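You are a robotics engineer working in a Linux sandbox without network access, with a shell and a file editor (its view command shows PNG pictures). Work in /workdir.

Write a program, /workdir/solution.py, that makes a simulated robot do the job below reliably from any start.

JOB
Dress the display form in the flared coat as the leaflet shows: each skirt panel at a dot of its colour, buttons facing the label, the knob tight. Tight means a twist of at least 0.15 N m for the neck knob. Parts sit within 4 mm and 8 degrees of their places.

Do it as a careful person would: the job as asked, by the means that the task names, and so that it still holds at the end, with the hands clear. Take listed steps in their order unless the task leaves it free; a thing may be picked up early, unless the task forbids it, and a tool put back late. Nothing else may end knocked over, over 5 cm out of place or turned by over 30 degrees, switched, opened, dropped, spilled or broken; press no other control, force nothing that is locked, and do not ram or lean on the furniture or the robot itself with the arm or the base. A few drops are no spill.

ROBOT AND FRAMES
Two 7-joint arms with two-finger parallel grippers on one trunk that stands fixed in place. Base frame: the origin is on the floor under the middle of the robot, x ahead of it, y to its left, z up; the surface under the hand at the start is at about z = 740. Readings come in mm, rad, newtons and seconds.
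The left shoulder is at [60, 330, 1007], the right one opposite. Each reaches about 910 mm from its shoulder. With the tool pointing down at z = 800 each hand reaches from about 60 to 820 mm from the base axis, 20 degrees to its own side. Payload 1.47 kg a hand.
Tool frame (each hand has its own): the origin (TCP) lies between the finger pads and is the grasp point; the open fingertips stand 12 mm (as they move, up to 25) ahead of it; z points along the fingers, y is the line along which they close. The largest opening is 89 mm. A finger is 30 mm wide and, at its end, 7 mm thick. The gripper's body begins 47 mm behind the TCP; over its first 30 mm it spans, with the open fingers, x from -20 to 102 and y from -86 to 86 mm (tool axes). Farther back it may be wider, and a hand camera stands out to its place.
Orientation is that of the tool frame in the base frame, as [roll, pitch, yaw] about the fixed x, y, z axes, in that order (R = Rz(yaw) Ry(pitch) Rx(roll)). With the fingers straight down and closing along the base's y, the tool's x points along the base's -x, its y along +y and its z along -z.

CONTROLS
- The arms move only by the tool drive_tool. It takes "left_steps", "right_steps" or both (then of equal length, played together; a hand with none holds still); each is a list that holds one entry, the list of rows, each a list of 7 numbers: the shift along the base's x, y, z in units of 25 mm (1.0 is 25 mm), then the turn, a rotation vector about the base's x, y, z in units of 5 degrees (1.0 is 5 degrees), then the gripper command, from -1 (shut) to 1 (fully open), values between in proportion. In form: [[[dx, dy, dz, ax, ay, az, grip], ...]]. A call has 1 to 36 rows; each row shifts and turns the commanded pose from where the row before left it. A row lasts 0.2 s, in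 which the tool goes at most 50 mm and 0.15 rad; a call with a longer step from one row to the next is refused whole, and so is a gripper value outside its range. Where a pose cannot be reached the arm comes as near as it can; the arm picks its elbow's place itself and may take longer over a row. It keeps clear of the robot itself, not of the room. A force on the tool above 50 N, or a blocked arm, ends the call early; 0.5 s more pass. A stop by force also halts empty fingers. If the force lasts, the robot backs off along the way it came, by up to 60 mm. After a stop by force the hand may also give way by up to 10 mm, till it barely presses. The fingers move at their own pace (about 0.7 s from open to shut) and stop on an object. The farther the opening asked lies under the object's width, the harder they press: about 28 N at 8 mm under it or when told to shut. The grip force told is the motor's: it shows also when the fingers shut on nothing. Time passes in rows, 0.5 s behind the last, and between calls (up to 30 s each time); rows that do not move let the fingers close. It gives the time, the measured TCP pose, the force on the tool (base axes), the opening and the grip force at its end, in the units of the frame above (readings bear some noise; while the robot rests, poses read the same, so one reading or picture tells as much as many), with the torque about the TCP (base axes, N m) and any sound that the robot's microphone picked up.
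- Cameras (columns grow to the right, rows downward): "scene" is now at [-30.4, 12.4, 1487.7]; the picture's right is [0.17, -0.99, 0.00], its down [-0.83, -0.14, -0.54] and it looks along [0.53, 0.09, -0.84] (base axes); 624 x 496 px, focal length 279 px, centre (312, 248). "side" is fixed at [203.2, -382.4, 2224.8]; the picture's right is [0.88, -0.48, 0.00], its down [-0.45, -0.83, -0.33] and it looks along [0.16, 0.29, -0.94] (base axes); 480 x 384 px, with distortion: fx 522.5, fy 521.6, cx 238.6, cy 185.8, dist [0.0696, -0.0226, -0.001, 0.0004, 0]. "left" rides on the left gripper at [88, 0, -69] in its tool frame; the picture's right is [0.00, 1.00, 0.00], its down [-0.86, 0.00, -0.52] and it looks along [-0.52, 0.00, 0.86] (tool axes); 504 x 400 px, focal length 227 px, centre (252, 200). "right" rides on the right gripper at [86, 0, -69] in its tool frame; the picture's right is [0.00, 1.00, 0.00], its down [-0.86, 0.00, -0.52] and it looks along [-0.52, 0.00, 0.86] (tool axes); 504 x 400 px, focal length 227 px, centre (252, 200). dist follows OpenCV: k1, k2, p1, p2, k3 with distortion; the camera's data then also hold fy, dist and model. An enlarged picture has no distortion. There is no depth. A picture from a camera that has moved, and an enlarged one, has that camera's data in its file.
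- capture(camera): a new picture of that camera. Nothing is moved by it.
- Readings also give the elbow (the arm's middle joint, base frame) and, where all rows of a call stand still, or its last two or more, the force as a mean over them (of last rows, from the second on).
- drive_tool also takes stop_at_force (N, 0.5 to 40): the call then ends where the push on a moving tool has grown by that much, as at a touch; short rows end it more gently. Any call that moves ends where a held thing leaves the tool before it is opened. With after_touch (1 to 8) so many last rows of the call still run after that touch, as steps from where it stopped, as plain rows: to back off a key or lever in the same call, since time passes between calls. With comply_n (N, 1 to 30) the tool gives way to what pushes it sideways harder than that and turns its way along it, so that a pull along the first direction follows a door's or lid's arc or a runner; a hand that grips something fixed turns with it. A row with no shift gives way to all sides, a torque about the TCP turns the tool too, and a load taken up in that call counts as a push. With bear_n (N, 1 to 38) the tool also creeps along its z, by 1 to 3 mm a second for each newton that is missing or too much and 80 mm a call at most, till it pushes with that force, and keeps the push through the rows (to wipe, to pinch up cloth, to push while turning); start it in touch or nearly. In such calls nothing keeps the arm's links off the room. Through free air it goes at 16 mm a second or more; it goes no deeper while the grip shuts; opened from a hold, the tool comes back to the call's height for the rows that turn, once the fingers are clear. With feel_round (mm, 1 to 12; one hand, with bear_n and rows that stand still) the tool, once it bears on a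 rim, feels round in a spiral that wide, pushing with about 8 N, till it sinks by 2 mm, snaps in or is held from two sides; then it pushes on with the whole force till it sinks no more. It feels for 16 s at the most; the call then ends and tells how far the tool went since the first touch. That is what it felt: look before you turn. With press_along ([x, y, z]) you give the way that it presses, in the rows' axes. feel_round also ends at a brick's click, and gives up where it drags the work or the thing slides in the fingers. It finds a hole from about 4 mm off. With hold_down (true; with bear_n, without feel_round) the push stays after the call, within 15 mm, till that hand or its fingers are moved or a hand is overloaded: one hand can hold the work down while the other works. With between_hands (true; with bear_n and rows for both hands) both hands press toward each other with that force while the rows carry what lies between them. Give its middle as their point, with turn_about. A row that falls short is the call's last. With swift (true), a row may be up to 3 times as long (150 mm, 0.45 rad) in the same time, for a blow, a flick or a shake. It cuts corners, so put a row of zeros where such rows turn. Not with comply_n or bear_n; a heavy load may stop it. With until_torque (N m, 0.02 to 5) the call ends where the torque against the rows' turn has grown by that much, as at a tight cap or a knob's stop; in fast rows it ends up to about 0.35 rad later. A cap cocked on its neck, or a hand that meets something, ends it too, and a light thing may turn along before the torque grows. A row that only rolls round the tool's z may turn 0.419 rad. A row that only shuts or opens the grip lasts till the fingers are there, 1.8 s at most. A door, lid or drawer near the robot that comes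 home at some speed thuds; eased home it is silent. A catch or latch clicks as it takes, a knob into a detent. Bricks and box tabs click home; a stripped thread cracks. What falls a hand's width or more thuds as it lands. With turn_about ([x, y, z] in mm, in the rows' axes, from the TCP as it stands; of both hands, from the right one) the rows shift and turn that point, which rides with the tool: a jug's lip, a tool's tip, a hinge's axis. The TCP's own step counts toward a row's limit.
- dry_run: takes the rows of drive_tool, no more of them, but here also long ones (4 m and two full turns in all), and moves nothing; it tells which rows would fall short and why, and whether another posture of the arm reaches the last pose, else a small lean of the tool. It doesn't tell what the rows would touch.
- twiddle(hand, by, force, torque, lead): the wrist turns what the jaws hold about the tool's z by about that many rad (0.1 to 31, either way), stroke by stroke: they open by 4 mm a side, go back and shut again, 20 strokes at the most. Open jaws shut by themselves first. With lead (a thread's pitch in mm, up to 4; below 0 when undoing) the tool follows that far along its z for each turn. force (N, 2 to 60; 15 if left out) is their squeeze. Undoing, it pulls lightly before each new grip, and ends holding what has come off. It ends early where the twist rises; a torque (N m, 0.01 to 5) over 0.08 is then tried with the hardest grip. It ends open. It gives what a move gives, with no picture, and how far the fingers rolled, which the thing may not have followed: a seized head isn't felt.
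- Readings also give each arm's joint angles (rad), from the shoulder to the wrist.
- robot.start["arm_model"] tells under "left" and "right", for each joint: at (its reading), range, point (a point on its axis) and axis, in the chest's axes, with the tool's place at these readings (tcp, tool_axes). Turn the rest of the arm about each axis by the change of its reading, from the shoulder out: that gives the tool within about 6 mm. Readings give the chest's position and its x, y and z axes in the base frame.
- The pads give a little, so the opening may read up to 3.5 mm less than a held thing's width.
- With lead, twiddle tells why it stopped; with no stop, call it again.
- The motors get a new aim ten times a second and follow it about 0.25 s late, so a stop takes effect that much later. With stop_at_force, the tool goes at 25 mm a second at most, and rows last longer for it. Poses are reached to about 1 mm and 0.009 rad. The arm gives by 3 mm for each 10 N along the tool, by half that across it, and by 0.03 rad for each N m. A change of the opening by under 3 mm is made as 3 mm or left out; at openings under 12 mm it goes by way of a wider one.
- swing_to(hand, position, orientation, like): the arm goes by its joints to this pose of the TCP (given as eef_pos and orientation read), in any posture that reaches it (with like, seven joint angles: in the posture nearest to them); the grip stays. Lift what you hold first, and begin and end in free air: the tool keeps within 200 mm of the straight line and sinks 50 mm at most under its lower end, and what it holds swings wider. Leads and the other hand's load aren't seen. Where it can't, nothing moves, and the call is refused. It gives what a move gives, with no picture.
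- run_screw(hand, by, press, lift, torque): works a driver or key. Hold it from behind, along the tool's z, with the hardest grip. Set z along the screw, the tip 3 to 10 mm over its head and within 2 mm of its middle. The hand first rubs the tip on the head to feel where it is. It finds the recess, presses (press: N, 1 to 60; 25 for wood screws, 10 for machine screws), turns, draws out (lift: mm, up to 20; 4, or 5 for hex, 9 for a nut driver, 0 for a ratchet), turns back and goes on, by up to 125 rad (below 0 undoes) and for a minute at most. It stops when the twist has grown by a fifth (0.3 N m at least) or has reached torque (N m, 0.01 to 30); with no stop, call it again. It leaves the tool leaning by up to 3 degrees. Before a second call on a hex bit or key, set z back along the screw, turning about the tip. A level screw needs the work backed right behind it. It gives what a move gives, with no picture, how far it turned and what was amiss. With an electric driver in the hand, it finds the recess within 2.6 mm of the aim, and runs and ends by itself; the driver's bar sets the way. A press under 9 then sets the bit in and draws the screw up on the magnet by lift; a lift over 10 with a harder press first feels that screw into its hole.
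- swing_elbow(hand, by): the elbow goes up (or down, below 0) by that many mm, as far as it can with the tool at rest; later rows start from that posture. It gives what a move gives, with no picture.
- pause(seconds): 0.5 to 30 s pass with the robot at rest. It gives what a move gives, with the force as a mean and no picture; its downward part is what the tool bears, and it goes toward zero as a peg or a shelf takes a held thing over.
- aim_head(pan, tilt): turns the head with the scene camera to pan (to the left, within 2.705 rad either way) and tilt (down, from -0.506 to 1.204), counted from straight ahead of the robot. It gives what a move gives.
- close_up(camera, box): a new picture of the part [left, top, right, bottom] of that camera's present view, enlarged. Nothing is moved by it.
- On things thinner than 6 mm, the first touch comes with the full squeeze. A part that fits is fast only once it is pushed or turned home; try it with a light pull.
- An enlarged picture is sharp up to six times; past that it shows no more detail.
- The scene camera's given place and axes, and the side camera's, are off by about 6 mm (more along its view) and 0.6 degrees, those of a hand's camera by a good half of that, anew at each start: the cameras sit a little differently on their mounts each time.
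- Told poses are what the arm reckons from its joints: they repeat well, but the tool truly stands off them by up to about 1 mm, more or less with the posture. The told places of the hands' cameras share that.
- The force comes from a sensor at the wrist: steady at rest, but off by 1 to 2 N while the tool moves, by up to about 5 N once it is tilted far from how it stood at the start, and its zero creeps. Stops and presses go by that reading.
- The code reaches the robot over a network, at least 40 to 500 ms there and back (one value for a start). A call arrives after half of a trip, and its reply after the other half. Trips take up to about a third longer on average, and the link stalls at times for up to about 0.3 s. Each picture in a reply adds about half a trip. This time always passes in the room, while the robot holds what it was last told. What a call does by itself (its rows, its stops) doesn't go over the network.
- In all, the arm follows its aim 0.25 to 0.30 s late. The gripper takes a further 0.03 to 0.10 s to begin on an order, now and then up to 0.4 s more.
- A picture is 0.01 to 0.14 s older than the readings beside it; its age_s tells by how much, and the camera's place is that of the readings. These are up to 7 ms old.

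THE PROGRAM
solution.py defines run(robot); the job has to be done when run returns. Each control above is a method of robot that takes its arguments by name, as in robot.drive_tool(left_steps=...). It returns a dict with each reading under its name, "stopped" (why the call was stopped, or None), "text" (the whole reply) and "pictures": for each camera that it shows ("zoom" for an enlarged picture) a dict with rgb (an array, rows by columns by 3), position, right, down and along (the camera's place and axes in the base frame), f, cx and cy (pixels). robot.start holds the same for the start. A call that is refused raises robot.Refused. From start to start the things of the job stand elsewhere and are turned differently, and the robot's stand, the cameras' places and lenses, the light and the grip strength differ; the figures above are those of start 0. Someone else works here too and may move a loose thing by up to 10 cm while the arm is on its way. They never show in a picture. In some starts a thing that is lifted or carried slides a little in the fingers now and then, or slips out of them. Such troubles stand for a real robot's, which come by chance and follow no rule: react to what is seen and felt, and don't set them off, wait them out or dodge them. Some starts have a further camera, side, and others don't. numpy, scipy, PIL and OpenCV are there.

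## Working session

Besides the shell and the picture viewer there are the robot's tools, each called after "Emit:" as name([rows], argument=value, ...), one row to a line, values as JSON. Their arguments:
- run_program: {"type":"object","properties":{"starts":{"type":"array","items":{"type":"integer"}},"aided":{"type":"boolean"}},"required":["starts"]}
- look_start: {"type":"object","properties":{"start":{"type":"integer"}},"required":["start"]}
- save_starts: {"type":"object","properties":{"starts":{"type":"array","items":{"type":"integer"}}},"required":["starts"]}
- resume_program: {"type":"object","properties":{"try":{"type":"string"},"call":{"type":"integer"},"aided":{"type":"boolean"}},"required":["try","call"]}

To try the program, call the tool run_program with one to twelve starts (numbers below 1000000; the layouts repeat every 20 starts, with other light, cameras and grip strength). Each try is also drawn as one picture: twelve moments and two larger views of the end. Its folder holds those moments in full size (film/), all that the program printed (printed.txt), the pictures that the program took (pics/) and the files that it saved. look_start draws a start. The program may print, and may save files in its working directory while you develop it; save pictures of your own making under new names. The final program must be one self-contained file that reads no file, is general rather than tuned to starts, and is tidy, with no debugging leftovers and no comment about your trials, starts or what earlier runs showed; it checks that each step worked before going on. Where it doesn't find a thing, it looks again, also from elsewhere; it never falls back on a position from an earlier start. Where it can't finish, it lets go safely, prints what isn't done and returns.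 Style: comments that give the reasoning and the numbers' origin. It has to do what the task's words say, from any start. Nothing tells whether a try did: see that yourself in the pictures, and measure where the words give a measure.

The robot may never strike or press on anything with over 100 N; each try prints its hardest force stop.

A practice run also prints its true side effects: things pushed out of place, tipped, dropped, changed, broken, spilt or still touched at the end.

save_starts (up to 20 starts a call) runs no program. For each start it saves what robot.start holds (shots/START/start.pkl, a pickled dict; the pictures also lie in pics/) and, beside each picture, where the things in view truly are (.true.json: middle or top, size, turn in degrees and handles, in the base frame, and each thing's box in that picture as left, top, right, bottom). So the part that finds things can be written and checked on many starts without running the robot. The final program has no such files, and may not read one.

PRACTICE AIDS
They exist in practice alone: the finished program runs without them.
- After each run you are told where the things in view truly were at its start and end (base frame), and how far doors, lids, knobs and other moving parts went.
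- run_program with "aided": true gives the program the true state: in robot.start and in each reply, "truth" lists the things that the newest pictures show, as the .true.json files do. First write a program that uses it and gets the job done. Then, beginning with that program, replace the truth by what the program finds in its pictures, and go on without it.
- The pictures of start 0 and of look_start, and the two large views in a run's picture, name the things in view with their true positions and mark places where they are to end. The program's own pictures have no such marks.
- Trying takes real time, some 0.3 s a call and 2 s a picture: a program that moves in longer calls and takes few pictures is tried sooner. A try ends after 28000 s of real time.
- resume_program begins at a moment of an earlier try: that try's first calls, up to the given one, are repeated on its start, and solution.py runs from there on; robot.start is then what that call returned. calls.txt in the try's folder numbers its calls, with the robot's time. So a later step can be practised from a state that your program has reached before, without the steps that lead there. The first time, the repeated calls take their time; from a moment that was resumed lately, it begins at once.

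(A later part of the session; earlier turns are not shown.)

Emit:
run_program(starts=[0,9,14])

```text
start 0: the program did not end by itself; ended at 15 s after 6 calls; force stops 0; side effects: none; picture: runs/008_start0/film.png
truly, at the start (base frame, mm): skirt panel middle [358.0, 323.0, 755.0], turned 180.0 degrees; skirt panel middle [424.0, 323.0, 755.0], turned 180.0 degrees; skirt panel middle [490.0, 323.0, 755.0], turned 180.0 degrees; skirt panel middle [556.0, 323.0, 755.0], turned 180.0 degrees; skirt panel middle [622.0, 323.0, 755.0], turned 180.0 degrees; skirt panel middle [358.0, -103.0, 755.0], turned 0.0 degrees; skirt panel middle [424.0, -103.0, 755.0], turned 0.0 degrees; skirt panel middle [490.0, -103.0, 755.0], turned 0.0 degrees; skirt panel middle [556.0, -103.0, 755.0], turned 0.0 degrees; skirt panel middle [622.0, -103.0, 755.0], turned 0.0 degrees; coat sleeve middle [570.0, 507.0, 816.0], turned 90.0 degrees; coat sleeve middle [570.0, 443.0, 816.0], turned -90.0 degrees; waist belt middle [320.0, -313.0, 754.0], turned -35.0 degrees; coat bodice middle [337.0, 472.0, 799.0], turned 92.0 degrees; stand collar middle [644.0, -308.0, 755.0], turned -28.0 degrees; neck disc middle [530.0, -305.0, 753.0], turned -5.0 degrees
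truly, at the end (base frame, mm): skirt panel middle [358.0, 323.0, 755.0], turned 180.0 degrees; skirt panel middle [424.0, 323.0, 755.0], turned 180.0 degrees; skirt panel middle [490.0, 323.0, 755.0], turned 180.0 degrees; skirt panel middle [556.0, 323.0, 755.0], turned 180.0 degrees; skirt panel middle [622.0, 323.0, 755.0], turned 180.0 degrees; skirt panel middle [358.0, -103.0, 755.0], turned 0.0 degrees; skirt panel middle [424.0, -103.0, 755.0], turned 0.0 degrees; skirt panel middle [490.0, -103.0, 755.0], turned 0.0 degrees; skirt panel middle [556.0, -103.0, 755.0], turned 0.0 degrees; skirt panel middle [622.0, -103.0, 755.0], turned 0.0 degrees; coat sleeve middle [570.0, 507.0, 816.0], turned 90.0 degrees; coat sleeve middle [570.0, 443.0, 816.0], turned -90.0 degrees; waist belt middle [320.0, -313.0, 754.0], turned -35.0 degrees; coat bodice middle [337.0, 472.0, 799.0], turned 92.0 degrees; stand collar middle [644.0, -308.0, 755.0], turned -28.0 degrees; neck disc middle [530.0, -305.0, 753.0], turned -5.0 degrees

start 9: the program did not end by itself; ended at 16 s after 6 calls; force stops 0; side effects: none; picture: runs/008_start9/film.png
truly, at the start (base frame, mm): skirt panel middle [458.0, 273.0, 755.0], turned 180.0 degrees; skirt panel middle [524.0, 273.0, 755.0], turned 180.0 degrees; skirt panel middle [590.0, 273.0, 755.0], turned 180.0 degrees; skirt panel middle [656.0, 273.0, 755.0], turned 180.0 degrees; skirt panel middle [722.0, 273.0, 755.0], turned 180.0 degrees; skirt panel middle [458.0, -153.0, 755.0], turned 0.0 degrees; skirt panel middle [524.0, -153.0, 755.0], turned 0.0 degrees; skirt panel middle [590.0, -153.0, 755.0], turned 0.0 degrees; skirt panel middle [656.0, -153.0, 755.0], turned 0.0 degrees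; skirt panel middle [722.0, -153.0, 755.0], turned 0.0 degrees; coat sleeve middle [670.0, 457.0, 816.0], turned 90.0 degrees; coat sleeve middle [670.0, 393.0, 816.0], turned -90.0 degrees; waist belt middle [756.0, -389.0, 752.0], turned -99.0 degrees; coat bodice middle [837.0, 369.0, 767.0], turned -99.0 degrees; stand collar middle [505.0, -385.0, 753.0], turned -98.0 degrees; neck disc middle [527.0, -305.0, 753.0], turned -50.0 degrees
truly, at the end (base frame, mm): skirt panel middle [458.0, 273.0, 755.0], turned 180.0 degrees; skirt panel middle [524.0, 273.0, 755.0], turned 180.0 degrees; skirt panel middle [590.0, 273.0, 755.0], turned 180.0 degrees; skirt panel middle [656.0, 273.0, 755.0], turned 180.0 degrees; skirt panel middle [722.0, 273.0, 755.0], turned 180.0 degrees; skirt panel middle [458.0, -153.0, 755.0], turned 0.0 degrees; skirt panel middle [524.0, -153.0, 755.0], turned 0.0 degrees; skirt panel middle [590.0, -153.0, 755.0], turned 0.0 degrees; skirt panel middle [656.0, -153.0, 755.0], turned 0.0 degrees; skirt panel middle [722.0, -153.0, 755.0], turned 0.0 degrees; coat sleeve middle [670.0, 457.0, 816.0], turned 90.0 degrees; coat sleeve middle [670.0, 393.0, 816.0], turned -90.0 degrees; waist belt middle [756.0, -389.0, 752.0], turned -99.0 degrees; coat bodice middle [837.0, 369.0, 767.0], turned -99.0 degrees; stand collar middle [505.0, -385.0, 753.0], turned -98.0 degrees; neck disc middle [527.0, -305.0, 753.0], turned -50.0 degrees

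start 14: the program ran to its end; ended at 183 s after 89 calls; force stops 0; side effects: none; picture: runs/008_start14/film.png
truly, at the start (base frame, mm): skirt panel middle [408.0, 223.0, 755.0], turned 180.0 degrees; skirt panel middle [474.0, 223.0, 755.0], turned 180.0 degrees; skirt panel middle [540.0, 223.0, 755.0], turned 180.0 degrees; skirt panel middle [606.0, 223.0, 755.0], turned 180.0 degrees; skirt panel middle [672.0, 223.0, 755.0], turned 180.0 degrees; skirt panel middle [408.0, -203.0, 755.0], turned 0.0 degrees; skirt panel middle [474.0, -203.0, 755.0], turned 0.0 degrees; skirt panel middle [540.0, -203.0, 755.0], turned 0.0 degrees; skirt panel middle [606.0, -203.0, 755.0], turned 0.0 degrees; skirt panel middle [672.0, -203.0, 755.0], turned 0.0 degrees; coat sleeve middle [620.0, 407.0, 816.0], turned 90.0 degrees; coat sleeve middle [620.0, 343.0, 816.0], turned -90.0 degrees; waist belt middle [458.0, -369.0, 755.0], turned 61.0 degrees; coat bodice middle [706.0, 442.0, 799.0], turned 79.0 degrees; stand collar middle [379.0, -369.0, 755.0], turned -78.0 degrees; neck disc middle [650.0, -412.0, 753.0], turned 68.0 degrees
truly, at the end (base frame, mm): skirt panel middle [408.0, 223.0, 755.0], turned 180.0 degrees; skirt panel middle [474.0, 223.0, 755.0], turned 180.0 degrees; skirt panel middle [540.0, 223.0, 755.0], turned 180.0 degrees; skirt panel middle [606.0, 223.0, 755.0], turned 180.0 degrees; skirt panel middle [672.0, 223.0, 755.0], turned 180.0 degrees; skirt panel middle [408.0, -203.0, 755.0], turned 0.0 degrees; skirt panel middle [474.0, -203.0, 755.0], turned 0.0 degrees; skirt panel middle [540.0, -203.0, 755.0], turned 0.0 degrees; skirt panel middle [606.0, -203.0, 755.0], turned 0.0 degrees; skirt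 panel middle [672.0, -203.0, 755.0], turned 0.0 degrees; coat sleeve middle [620.0, 407.0, 816.0], turned 90.0 degrees; coat sleeve middle [620.0, 343.0, 816.0], turned -90.0 degrees; waist belt middle [458.0, -369.0, 755.0], turned 61.0 degrees; coat bodice middle [706.0, 442.0, 799.0], turned 79.0 degrees; stand collar middle [379.0, -369.0, 755.0], turned -78.0 degrees; neck disc middle [650.0, -412.0, 753.0], turned 68.0 degrees
FAILED not to be found: bodice
form [560.45   9.85 884.83] -180.0 0
cream panel [ 538.91 -202.65  755.68] -91.8 63
cream panel [ 407.   -202.63  755.57] -91.7 63
cream panel [ 472.97 -202.68  755.61] -91.8 63
cream panel [ 670.45 -202.74  755.74] -92.0 63
cream panel [ 605.08 -202.73  755.64] -92.3 63
belt [ 458.03 -369.    755.36] 0.2 1
collar [ 379.03 -369.    755.11] 0.4 1
neck disc [ 650.45 -412.2   753.71] 0.1 0
knob [ 376.14 -366.03  762.04] -7.8 1
sleeve stand [619.87 374.16 808.01] -0.1 0
red panel [474.7  222.42 754.65] 89.6 62
red panel [606.52 222.21 754.9 ] 89.8 62
red panel [540.4  222.24 754.86] 89.8 62
red panel [408.57 222.51 754.55] 90.1 62
red panel [672.3  222.24 754.93] 90.1 62
[540.    10.   749.33] [178.5 438.5] 740.3267893804282 {0: range(0, 10, 2), 3: range(1, 10, 2)} 89 175.51238203048706
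[ 1.34  2.83  0.2   0.    0.   -0.  ]
[ 0.67  2.47 -1.99  0.    0.01  0.  ]
.
.
.
```

```bash
cd /workdir && ls && ls src dev && wc -l src/*.py && cat runs/008_start0/printed.txt | head -40 && cat runs/008_start0/calls.txt | head -20
```

```text
dev
pics
runs
shots
solution.py
src
start0
dev:
__pycache__
armov.py
ba0.pkl
ba0.py
base.py
det.py
explore.py
fitform.py
fitparts.py
fitparts2.py
fitrings.py
k0.py
kin.py
mk.sh
mont.py
rec.py
t1.py
t2.py
t3.py
tools.py

src:
a_geometry.py
b_vision.py
c_parts.py
d_arm.py
e_world.py
   84 src/a_geometry.py
  371 src/b_vision.py
  128 src/c_parts.py
  347 src/d_arm.py
  388 src/e_world.py
 1318 total
1 1.6 s drive_tool
2 2.6 s drive_tool
3 8.6 s swing_to
4 11.9 s swing_to
5 15.2 s swing_to
6 15.3 s capture
```

```bash
cd /workdir && cat src/a_geometry.py src/b_vision.py
```

```text
import numpy as np
import cv2
from scipy.spatial.transform import Rotation

# Lengths are in mm, angles in rad, and poses are 4 x 4 matrices in the base frame.
X, Y, Z = np.eye(3)
DEG = np.pi / 180
HANDS = ("left", "right")


class Failed(Exception):
    """A step did not work and cannot be made good where it stands."""


def unit(v):
    v = np.asarray(v, float)
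    return v / (np.linalg.norm(v, axis=-1, keepdims=True) + 1e-12)


def pose(p=(0, 0, 0), R=None):
    T = np.eye(4)
    T[:3, 3] = p
    if R is not None:
        T[:3, :3] = R
    return T


def spin(rotvec):
    return Rotation.from_rotvec(rotvec).as_matrix()


def shift(x=0.0, y=0.0, z=0.0):
    return pose((x, y, z))


def turn(axis, angle):
    return pose(R=spin(np.asarray(axis) * angle))


def axes(z, x):
    """The rotation with this z axis whose x axis lies as near to x as it can."""
    z = unit(z)
    x = unit(np.asarray(x, float) - z * np.dot(x, z))
    return np.column_stack([x, np.cross(z, x), z])


def inv(T):
    return pose(-T[:3, :3].T @ T[:3, 3], T[:3, :3].T)


def apply(T, points):
    return np.asarray(points, float) @ T[:3, :3].T + T[:3, 3]


def rotvec(R):
    return Rotation.from_matrix(R[:3, :3]).as_rotvec()


def twist(T):
    return np.r_[T[:3, 3], rotvec(T)]


def gap(A, B):
    """Distance and angle between two poses."""
    d = twist(inv(A) @ B)
    return np.linalg.norm(d[:3]), np.linalg.norm(d[3:])


def between(A, B, t):
    return pose(A[:3, 3] + t * (B[:3, 3] - A[:3, 3]),
                spin(t * rotvec(B[:3, :3] @ A[:3, :3].T)) @ A[:3, :3])


def heading(azimuth, elevation=0.0):
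    return np.array([np.cos(azimuth) * np.cos(elevation), np.sin(azimuth) * np.cos(elevation),
                     np.sin(elevation)])


def yaw_of(T):
    return np.arctan2(T[1, 0], T[0, 0])


def wrap(angle):
    return (angle + np.pi) % (2 * np.pi) - np.pi
# ---------------------------------------------------------------------------------------------
# Measuring: the edges of a known shape are laid over the edges in the pictures
# ---------------------------------------------------------------------------------------------

def ring(rx, z, ry=None, n=32, at=(0, 0), phase=0.0):
    a = phase + 2 * np.pi * np.arange(n) / n
    return np.column_stack([at[0] + rx * np.cos(a), at[1] + (ry or rx) * np.sin(a), np.full(n, z)])


def rectangle(x0, x1, y0, y1, z):
    return np.array([[x0, y0, z], [x1, y0, z], [x1, y1, z], [x0, y1, z]], float)


def tints(rgb):
    """log(R / G) and log(G / B), which shade leaves alone, and the brightness log(G)."""
    return np.log(rgb + 4.0) @ np.array([[1, 0, 0], [-1, 1, 1], [0, -1, 0]])


# The range of each colour's tints, with the camera's cast taken off so that the mat reads MAT_TINT.
RED, GOLD, BROWN, PALE, GREEN, ANY = range(6)
TINTS = np.array([(0.45, 3, -1, 0.28, 0, 9), (-0.2, 0.7, 0.56, 3, 0, 9), (0.17, 0.48, 0.2, 0.62, 0, 9),
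                  (-0.04, 0.21, 0.0, 0.38, 4.2, 9), (-0.5, -0.07, -0.1, 0.35, 0, 9), (-9, 9, -9, 9, -9, 9)])
MAT_TINT = np.array([-0.155, 0.155, 4.45])


class Shape:
    """Convex solids, which hide what lies behind them, and the edges that a camera can see."""

    def __init__(self):
        self.solids = []
        self.edges = np.zeros((0, 13))     # two ends, the normals of both sides, sharp or not
        self.hoops = []                    # each solid's rings of corners

    def _add_edges(self, a, b, n1, n2, sharp):
        self.edges = np.vstack([self.edges, np.column_stack([a, b, n1, n2, sharp])])

    def loft(self, *rings, seen=True, hide=(), T=None):
        """A convex solid skinned over rings of points; the rings named in hide show no edge."""
        P = np.array(rings if T is None else [apply(T, r) for r in rings], float)
        Q, middle = np.roll(P, -1, 1), P.mean((0, 1))
        side = unit(np.cross(Q[1:] - P[:-1], P[1:] - Q[:-1]))
        side *= np.sign(np.sum(side * (P[:-1] + Q[1:] - 2 * middle), -1, keepdims=True))
        caps = [unit(np.cross(P[k], Q[k]).sum(0)) for k in (0, -1)]
        caps = [c * np.sign(c @ (P[k, 0] - middle)) for c, k in zip(caps, (0, -1))]
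        normals = np.vstack([side.reshape(-1, 3), caps])
        points = P.reshape(-1, 3)
        self.solids.append((normals, (points @ normals.T).max(0), middle,
                            np.linalg.norm(points - middle, axis=1).max()))
        self.hoops.append(P)
        if seen:
            n = P.shape[1]
            bands = [np.tile(caps[0], (n, 1)), *side, np.tile(caps[1], (n, 1))]
            parts = [(P[k], Q[k], bands[k], bands[k + 1]) for k in range(len(P)) if k not in hide]
            parts += [(P[k], P[k + 1], side[k], np.roll(side[k], 1, 0)) for k in range(len(P) - 1)]
            for a, b, n1, n2 in parts:
                self._add_edges(a, b, n1, n2, np.sum(n1 * n2, 1) < np.cos(28 * DEG))
        return self

    def box(self, x0, x1, y0, y1, z0, z1, **how):
        return self.loft(rectangle(x0, x1, y0, y1, z0), rectangle(x0, x1, y0, y1, z1), **how)

    def line(self, points, normal, closed=True):
        """A painted border or the rim of a hole, on a face with this normal."""
        a, b = np.asarray(points, float), np.roll(points, -1, 0)
        if not closed:
            a, b = a[:-1], b[:-1]
        n = np.tile(unit(normal), (len(a), 1))
        self._add_edges(a, b, n, n, np.ones(len(a)))
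        return self

    def skin(self, pitch):
        """Points all over the surface, about one in each cube of that pitch."""
        points = []
        for P in self.hoops:
            hoops = [np.broadcast_to(P[0].mean(0), P[0].shape), *P, np.broadcast_to(P[-1].mean(0), P[0].shape)]
            for a, b in zip(hoops, hoops[1:]):
                band = np.linspace(a, b, int(1.5 * np.linalg.norm(b - a, axis=1).max() / pitch) + 2)
                beside = np.roll(band, 1, 1)
                count = int(1.5 * np.linalg.norm(beside - band, axis=2).max() / pitch) + 2
                points.append(np.linspace(band, beside, count).reshape(-1, 3))
        points = np.vstack(points)
        return points[np.unique(np.round(points / pitch) @ [1e8, 1e4, 1], return_index=True)[1]]

    def distance(self, points):
        """How far points lie outside the solids, at least: the farthest of a solid's planes."""
        least = np.full(points.shape[:-1], 500.0)
        for normals, offsets, middle, radius in self.solids:
            d = np.linalg.norm(points - middle, axis=-1) - radius
            near = d < 90
            d[near] = np.maximum(d[near], (points[near] @ normals.T - offsets).max(-1, initial=-99))
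            least = np.minimum(least, d)
        return least

    def hides(self, points, eye):
        """Which points are hidden from the eye. Solids shrink a little so as not to hide their own edges."""
        hidden = np.zeros(len(points), bool)
        near = passes(np.array([(*middle, radius) for _, _, middle, radius in self.solids]), points, eye)
        for k in np.flatnonzero(near.any(0)):
            normals, offsets, _, _ = self.solids[k]
            i = np.flatnonzero(near[:, k] & ~hidden)
            room, rate = offsets - 0.08 - points[i] @ normals.T, (eye - points[i]) @ normals.T
            t = room / np.where(np.abs(rate) < 1e-9, 1e-9, rate)
            enter = np.where(rate < -1e-9, t, 0).max(1, initial=0)
            hidden[i] = enter < np.where(rate >= -1e-9, t, 1).min(1, initial=1)
        return hidden


def passes(balls, points, eye):
    """For each point and each ball (centre, radius): whether the line of sight meets the ball."""
    centres, rays = balls[:, :3] - eye, points - eye
    length = np.linalg.norm(rays, axis=1, keepdims=True)
    along = rays @ centres.T / length
    t = np.clip(along, 0, length)
    return np.sum(centres ** 2, 1) - 2 * t * along + t * t < balls[:, 3] ** 2


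class Balls:
    """The robot's own parts, as far as they block a camera's sight."""

    def __init__(self, balls):
        self.balls = balls

    def hides(self, points, eye):
        apart = np.linalg.norm(self.balls[:, :3] - eye, axis=1) > self.balls[:, 3] + 15    # not the camera itself
        return passes(self.balls[apart], points, eye).any(1)


class Link:
    """One pose in a chain of poses. With a sigma (mm and rad, in its own axes) a fit may move it."""

    def __init__(self, T, sigma=None):
        self.prior, self.T = T.copy(), T.copy()
        self.sigma = None if sigma is None else np.repeat(sigma, 6 // len(sigma)).astype(float)
        self.spread = self.sigma


def chained(links):
    T = np.eye(4)
    for link in links:
        T = T @ link.T
    return T


class Body:
    def __init__(self, shape, *links):
        self.shape = shape
        self.links = [k if isinstance(k, Link) else Link(k) for k in links]

    @property
    def T(self):
        return chained(self.links)


class View:
    """A picture, the chain of poses that leads to its camera, and the bodies that may block its sight."""

    def __init__(self, picture, links, blockers=(), cast=(0, 0, 0)):
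        self.rgb, self.cast = picture["rgb"], cast
        self.f = picture["f"]
        self.centre = np.array([picture["cx"], picture["cy"]]) - 0.5    # pixel centres at whole numbers
        self.size = np.array(self.rgb.shape[1::-1])
        self.links, self.blockers = list(links), list(blockers)
        # The square root evens out the grain between dark and light, and lifts edges in shadow.
        smooth = cv2.GaussianBlur(16 * np.sqrt(self.rgb.astype(np.float32) + 8), (0, 0), 0.9)
        self.gx = cv2.Scharr(smooth, -1, 1, 0) / 32
        self.gy = cv2.Scharr(smooth, -1, 0, 1) / 32
        self.grain = max(0.25, float(np.median(np.linalg.norm(self.gx, axis=2))))

    @property
    def T(self):
        return chained(self.links)

    def project(self, points):
        c = apply(inv(self.T), points)
        return self.f * c[..., :2] / np.maximum(c[..., 2:], 1) + self.centre

    def scale(self, point):
        """Pixels to the millimetre at a point."""
        return self.f / np.linalg.norm(point - self.T[:3, 3])

    def inside(self, pixels, border=3):
        return np.all((pixels > border) & (pixels < self.size - 1 - border), -1)

    def blocked(self, points, but=None):
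        hidden = np.zeros(len(points), bool)
        for other in self.blockers:
            if other is not but:
                back = inv(other.T)
                hidden |= other.shape.hides(apply(back, points), apply(back, self.T[:3, 3]))
        return hidden

    def colours(self, points, but=None):
        """How well the picture shows each of the colours at these points, and which of them it shows."""
        pixels = self.project(points)
        rgb = cv2.remap(self.rgb, pixels.astype(np.float32).reshape(len(points), -1, 2), None, cv2.INTER_LINEAR)
        tint = tints(rgb).reshape(points.shape)[..., None, :] - self.cast
        margin = np.minimum(tint - TINTS[:, 0::2], TINTS[:, 1::2] - tint) / [0.08, 0.08, 0.4]
        seen = self.inside(pixels)
        seen[seen] = ~self.blocked(points[seen], but)
        return np.clip(0.5 + margin.min(-1), 0, 1).astype(np.float32), seen

    def outline(self, body, step=6.0):
        """Points every few pixels along the body's visible edges: in the body's axes, in the picture,
        and the edge's normal there."""
        T, e = body.T, body.shape.edges
        eye = apply(inv(T), self.T[:3, 3])
        sight = unit(eye - (e[:, :3] + e[:, 3:6]) / 2)
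        f1, f2 = np.sum(sight * e[:, 6:9], 1), np.sum(sight * e[:, 9:12], 1)
        ids = np.flatnonzero(((f1 > 0) != (f2 > 0)) | ((e[:, 12] > 0) & (np.minimum(f1, f2) > 0.1)))
        span = self.project(apply(T, e[ids, 3:6])) - self.project(apply(T, e[ids, :3]))
        count = np.minimum(np.linalg.norm(span, axis=1) / step + ids * 0.618 % 1, 300).astype(int)
        along = np.concatenate([np.zeros(0)] + [(np.arange(n) + 0.5) / n for n in count if n])
        ids, span = np.repeat(ids, count), np.repeat(span, count, 0)
        points = e[ids, :3] + along[:, None] * (e[ids, 3:6] - e[ids, :3])
        world = apply(T, points)
        pixels = self.project(world)
        keep = self.inside(pixels) & (apply(inv(self.T), world)[:, 2] > 20)
        if keep.any():
            keep[keep] = ~body.shape.hides(points[keep], eye)
            keep[keep] = ~self.blocked(world[keep], body)
        return points[keep], pixels[keep], unit(span[keep]) @ [[0, 1], [-1, 0]]

    def contrast(self, pixels, normals):
        """How strongly the colour changes across each edge point, as a mean along the edge."""
        shape, total = pixels.shape[:-1], 0
        normals = np.broadcast_to(normals, pixels.shape).reshape(shape[0], -1, 2).astype(np.float32)
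        pixels = pixels.reshape(shape[0], -1, 2)
        for t in (-1.5, 0, 1.5):
            at = (pixels + t * normals[..., ::-1] * [1, -1]).astype(np.float32)
            total = total + (cv2.remap(self.gx, at, None, cv2.INTER_CUBIC) * normals[..., :1]
                             + cv2.remap(self.gy, at, None, cv2.INTER_CUBIC) * normals[..., 1:])
        return np.linalg.norm(total / 3, axis=-1).reshape(shape)

    def clarity(self, contrast):
        """0 where there is only grain, near 1 at a plain edge."""
        return np.clip(1 - 1.5 * self.grain / (contrast + 1e-6), 0, 1) ** 2

    def edges_near(self, pixels, normals, reach):
        """The nearest clear edge on each normal: its pixel and its weight."""
        offsets = np.arange(-reach - 1, reach + 1.01, 0.5)
        c = self.contrast(pixels[:, None] + offsets[:, None] * normals[:, None], normals[:, None])
        peak = (c[:, 1:-1] >= c[:, :-2]) & (c[:, 1:-1] > c[:, 2:])
        merit = peak * self.clarity(c[:, 1:-1]) * c[:, 1:-1] ** 0.4 * np.exp(-(offsets[1:-1] / reach) ** 2)
        k, i = merit.argmax(1) + 1, np.arange(len(c))
        before, top, after = c[i, k - 1], c[i, k], c[i, k + 1]
        at = offsets[k] + 0.25 * np.clip((after - before) / (2 * top - before - after + 1e-9), -1, 1)
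        return pixels + at[:, None] * normals, self.clarity(top) * peak[i, k - 1]


def fit(pairs, doubt=2.0, step=6.0, free=None):
    """Moves the free links till the bodies' edges lie on those of the pictures (Gauss-Newton with
    Tukey weights). pairs holds (view, body). The search for edges narrows from doubt (mm) to two
    pixels. Gives for each pair the share of its edge points that found an edge, and their number."""
    free = free or list({id(k): k for view, body in pairs for k in view.links + body.links
                         if k.sigma is not None}.values())
    column = {id(k): 6 * i for i, k in enumerate(free)}
    firmness = np.concatenate([k.sigma for k in free]) ** -2.0
    for reach_mm in (*np.geomspace(doubt, 0.4, 3 + int(doubt ** 0.7)), 0):
        matches = []
        for view, body in pairs:
            points, pixels, normals = view.outline(body, step)
            if len(points):
                reach = np.clip(np.ceil(reach_mm * view.scale(apply(body.T, points.mean(0)))), 2, 30)
                matches.append((points, normals, reach, *view.edges_near(pixels, normals, reach)))
            else:
                matches.append(None)
        for cut in (1.6, 1.2, 0.9, 0.8):
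            H = np.diag(firmness)
            g = -firmness * np.concatenate([twist(inv(k.prior) @ k.T) for k in free])
            report = []
            for (view, body), match in zip(pairs, matches):
                if match is None:
                    report.append((0.0, 0))
                    continue
                points, normals, reach, found, weight = match
                world, camera = apply(body.T, points), view.T
                c = apply(inv(camera), world)
                miss = np.sum((found - view.project(world)) * normals, 1)
                slope = np.column_stack([normals, -np.sum(normals * c[:, :2], 1) / c[:, 2]])
                slope = (slope * view.f / c[:, 2:]) @ camera[:3, :3].T
                J = np.zeros((len(points), len(g)))
                for sign, links in ((1, body.links), (-1, view.links)):
                    F = np.eye(4)
                    for k in links:
                        F = F @ k.T
                        if id(k) in column:
                            s = sign * slope @ F[:3, :3]
                            J[:, column[id(k)]:column[id(k)] + 6] += np.hstack(
                                [s, np.cross(apply(inv(F), world), s)])
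                # An edge point is good to about 0.7 px, and the shapes to about 0.2 mm.
                variance = 0.7 ** 2 + (0.2 * view.f / c[:, 2]) ** 2
                w = weight * np.clip(1 - (miss / (cut * reach)) ** 2, 0, 1) ** 2 / variance
                H += J.T @ (J * w[:, None])
                g += J.T @ (w * miss)
                report.append((float(np.mean((np.abs(miss) < 1.3) & (weight > 0.3))), len(points)))
            for k, d in zip(free, np.linalg.solve(H, g).reshape(-1, 6)):
                k.T = k.T @ pose(d[:3], spin(d[3:]))
    for k, spread in zip(free, np.sqrt(np.diag(np.linalg.inv(H))).reshape(-1, 6)):
        k.spread = spread
    return report


def slide(view, body, link, doubt, step=5.0):
    """Finds the shift in the picture, up to doubt (mm), at which the body's edges agree best with it,
    and moves link by that much. This brings a rough guess into the range of fit."""
    points, pixels, normals = view.outline(body, step)
    if len(points) < 10:
        return
    pick = np.linspace(0, len(points) - 1, min(len(points), 260)).astype(int)
    pixels, normals, best = pixels[pick], normals[pick], np.zeros(2)
    reach = doubt * view.scale(apply(body.T, points.mean(0)))
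    for half, pitch in ((reach, max(1.5, reach / 20)), (2.0, 0.5)):
        line = np.arange(-half, half + 0.01, pitch)
        grid = best + np.stack(np.meshgrid(line, line), -1).reshape(-1, 2)
        c = view.contrast(pixels[:, None] + grid, normals[:, None])
        best = grid[np.argmax((view.clarity(c) * np.minimum(c, 12) ** 0.5).mean(0))]
    depth = apply(inv(view.T), apply(body.T, points))[:, 2]
    move = view.T[:3, :3] @ np.r_[best / view.f / np.mean(1 / depth), 0]
    links, sign = (body.links, 1) if link in body.links else (view.links, -1)
    frame = chained(links[:links.index(link) + 1])
    link.T = link.T @ pose(sign * frame[:3, :3].T @ move)


def survey_grid(centre, count, pitch):
    line = pitch * np.arange(-count, count + 1)
    return centre + np.stack([*np.meshgrid(line, line, indexing="ij"), np.zeros((len(line),) * 2)], -1)


def colour_search(view, kind, centre, half):
    """Finds a kind of thing by its colours, within half (mm) of a spot on the ground. The picture is
    laid flat on the ground, and so is the thing's painted likeness as the camera would see it in
    each way that it can lie. Gives (score, pose) for the best place and turn of each."""
    pitch, eye = 2.5, view.T[:3, 3]

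    def flat(points):
        on_ground = eye + (points - eye) * (centre[2] - eye[2]) / np.minimum(points[:, 2:] - eye[2], -30)
        return np.round((on_ground - centre)[:, :2] / pitch).astype(int)

    n, stamps = int(half / pitch), []
    for rest in kind.rests:
        upward = np.argsort(apply(rest, kind.skin)[:, 2])
        period = kind.period if rest[2, 2] > 0.99 or rest[2, 2] < -0.99 else 2 * np.pi
        for yaw in np.linspace(0, period, int(period * kind.radius / 9) + 1, endpoint=False):
            T = pose(centre) @ turn(Z, yaw) @ rest
            stamps.append((T, upward))
    reach = max(np.abs(flat(apply(T, kind.skin[::7]))).max() for T, _ in stamps) + 10
    if reach > 250:
        return []
    likeness, seen = view.colours(survey_grid(centre, n + reach, pitch))
    if any((likeness[..., c][seen] > 0.7).sum() < 8 for c in kind.marks):
        return []
    likeness[~seen] = 0.25
    around = np.where(seen, 1 - 0.75 * likeness[..., kind.main], 0.6).astype(np.float32)
    found = []
    for T, upward in stamps:
        spots = flat(apply(T, kind.skin[upward]))
        low = spots.min(0) - 3
        stamp = np.full(spots.max(0) - low + 4, 255, np.uint8)
        stamp[tuple((spots - low).T)] = kind.colours[upward]
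        body = cv2.morphologyEx(np.uint8(stamp != 255), cv2.MORPH_CLOSE, np.ones((2, 2)))
        rim = cv2.dilate(body, np.ones((7, 7))) - cv2.dilate(body, np.ones((3, 3)))
        (i, j), (h, w) = low + reach, stamp.shape
        total, weights = 0, 0
        for image, mask in [(likeness[..., c], stamp == c) for c in range(ANY)] + [(around, rim)]:
            if mask.sum() > 5:
                mean = cv2.matchTemplate(image[i:i + h + 2 * n, j:j + w + 2 * n], np.float32(mask / mask.sum()), cv2.TM_CCORR)
                total, weights = total + mask.sum() ** 0.3 * np.log(np.maximum(mean, 0.02)), weights + mask.sum() ** 0.3
        score = np.exp(total / weights)
        for u, v in np.argwhere((score > 0.4) & (score == cv2.dilate(score, np.ones((9, 9))))):
            found.append((float(score[u, v]), shift((u - n) * pitch, (v - n) * pitch) @ T))
    return found
```

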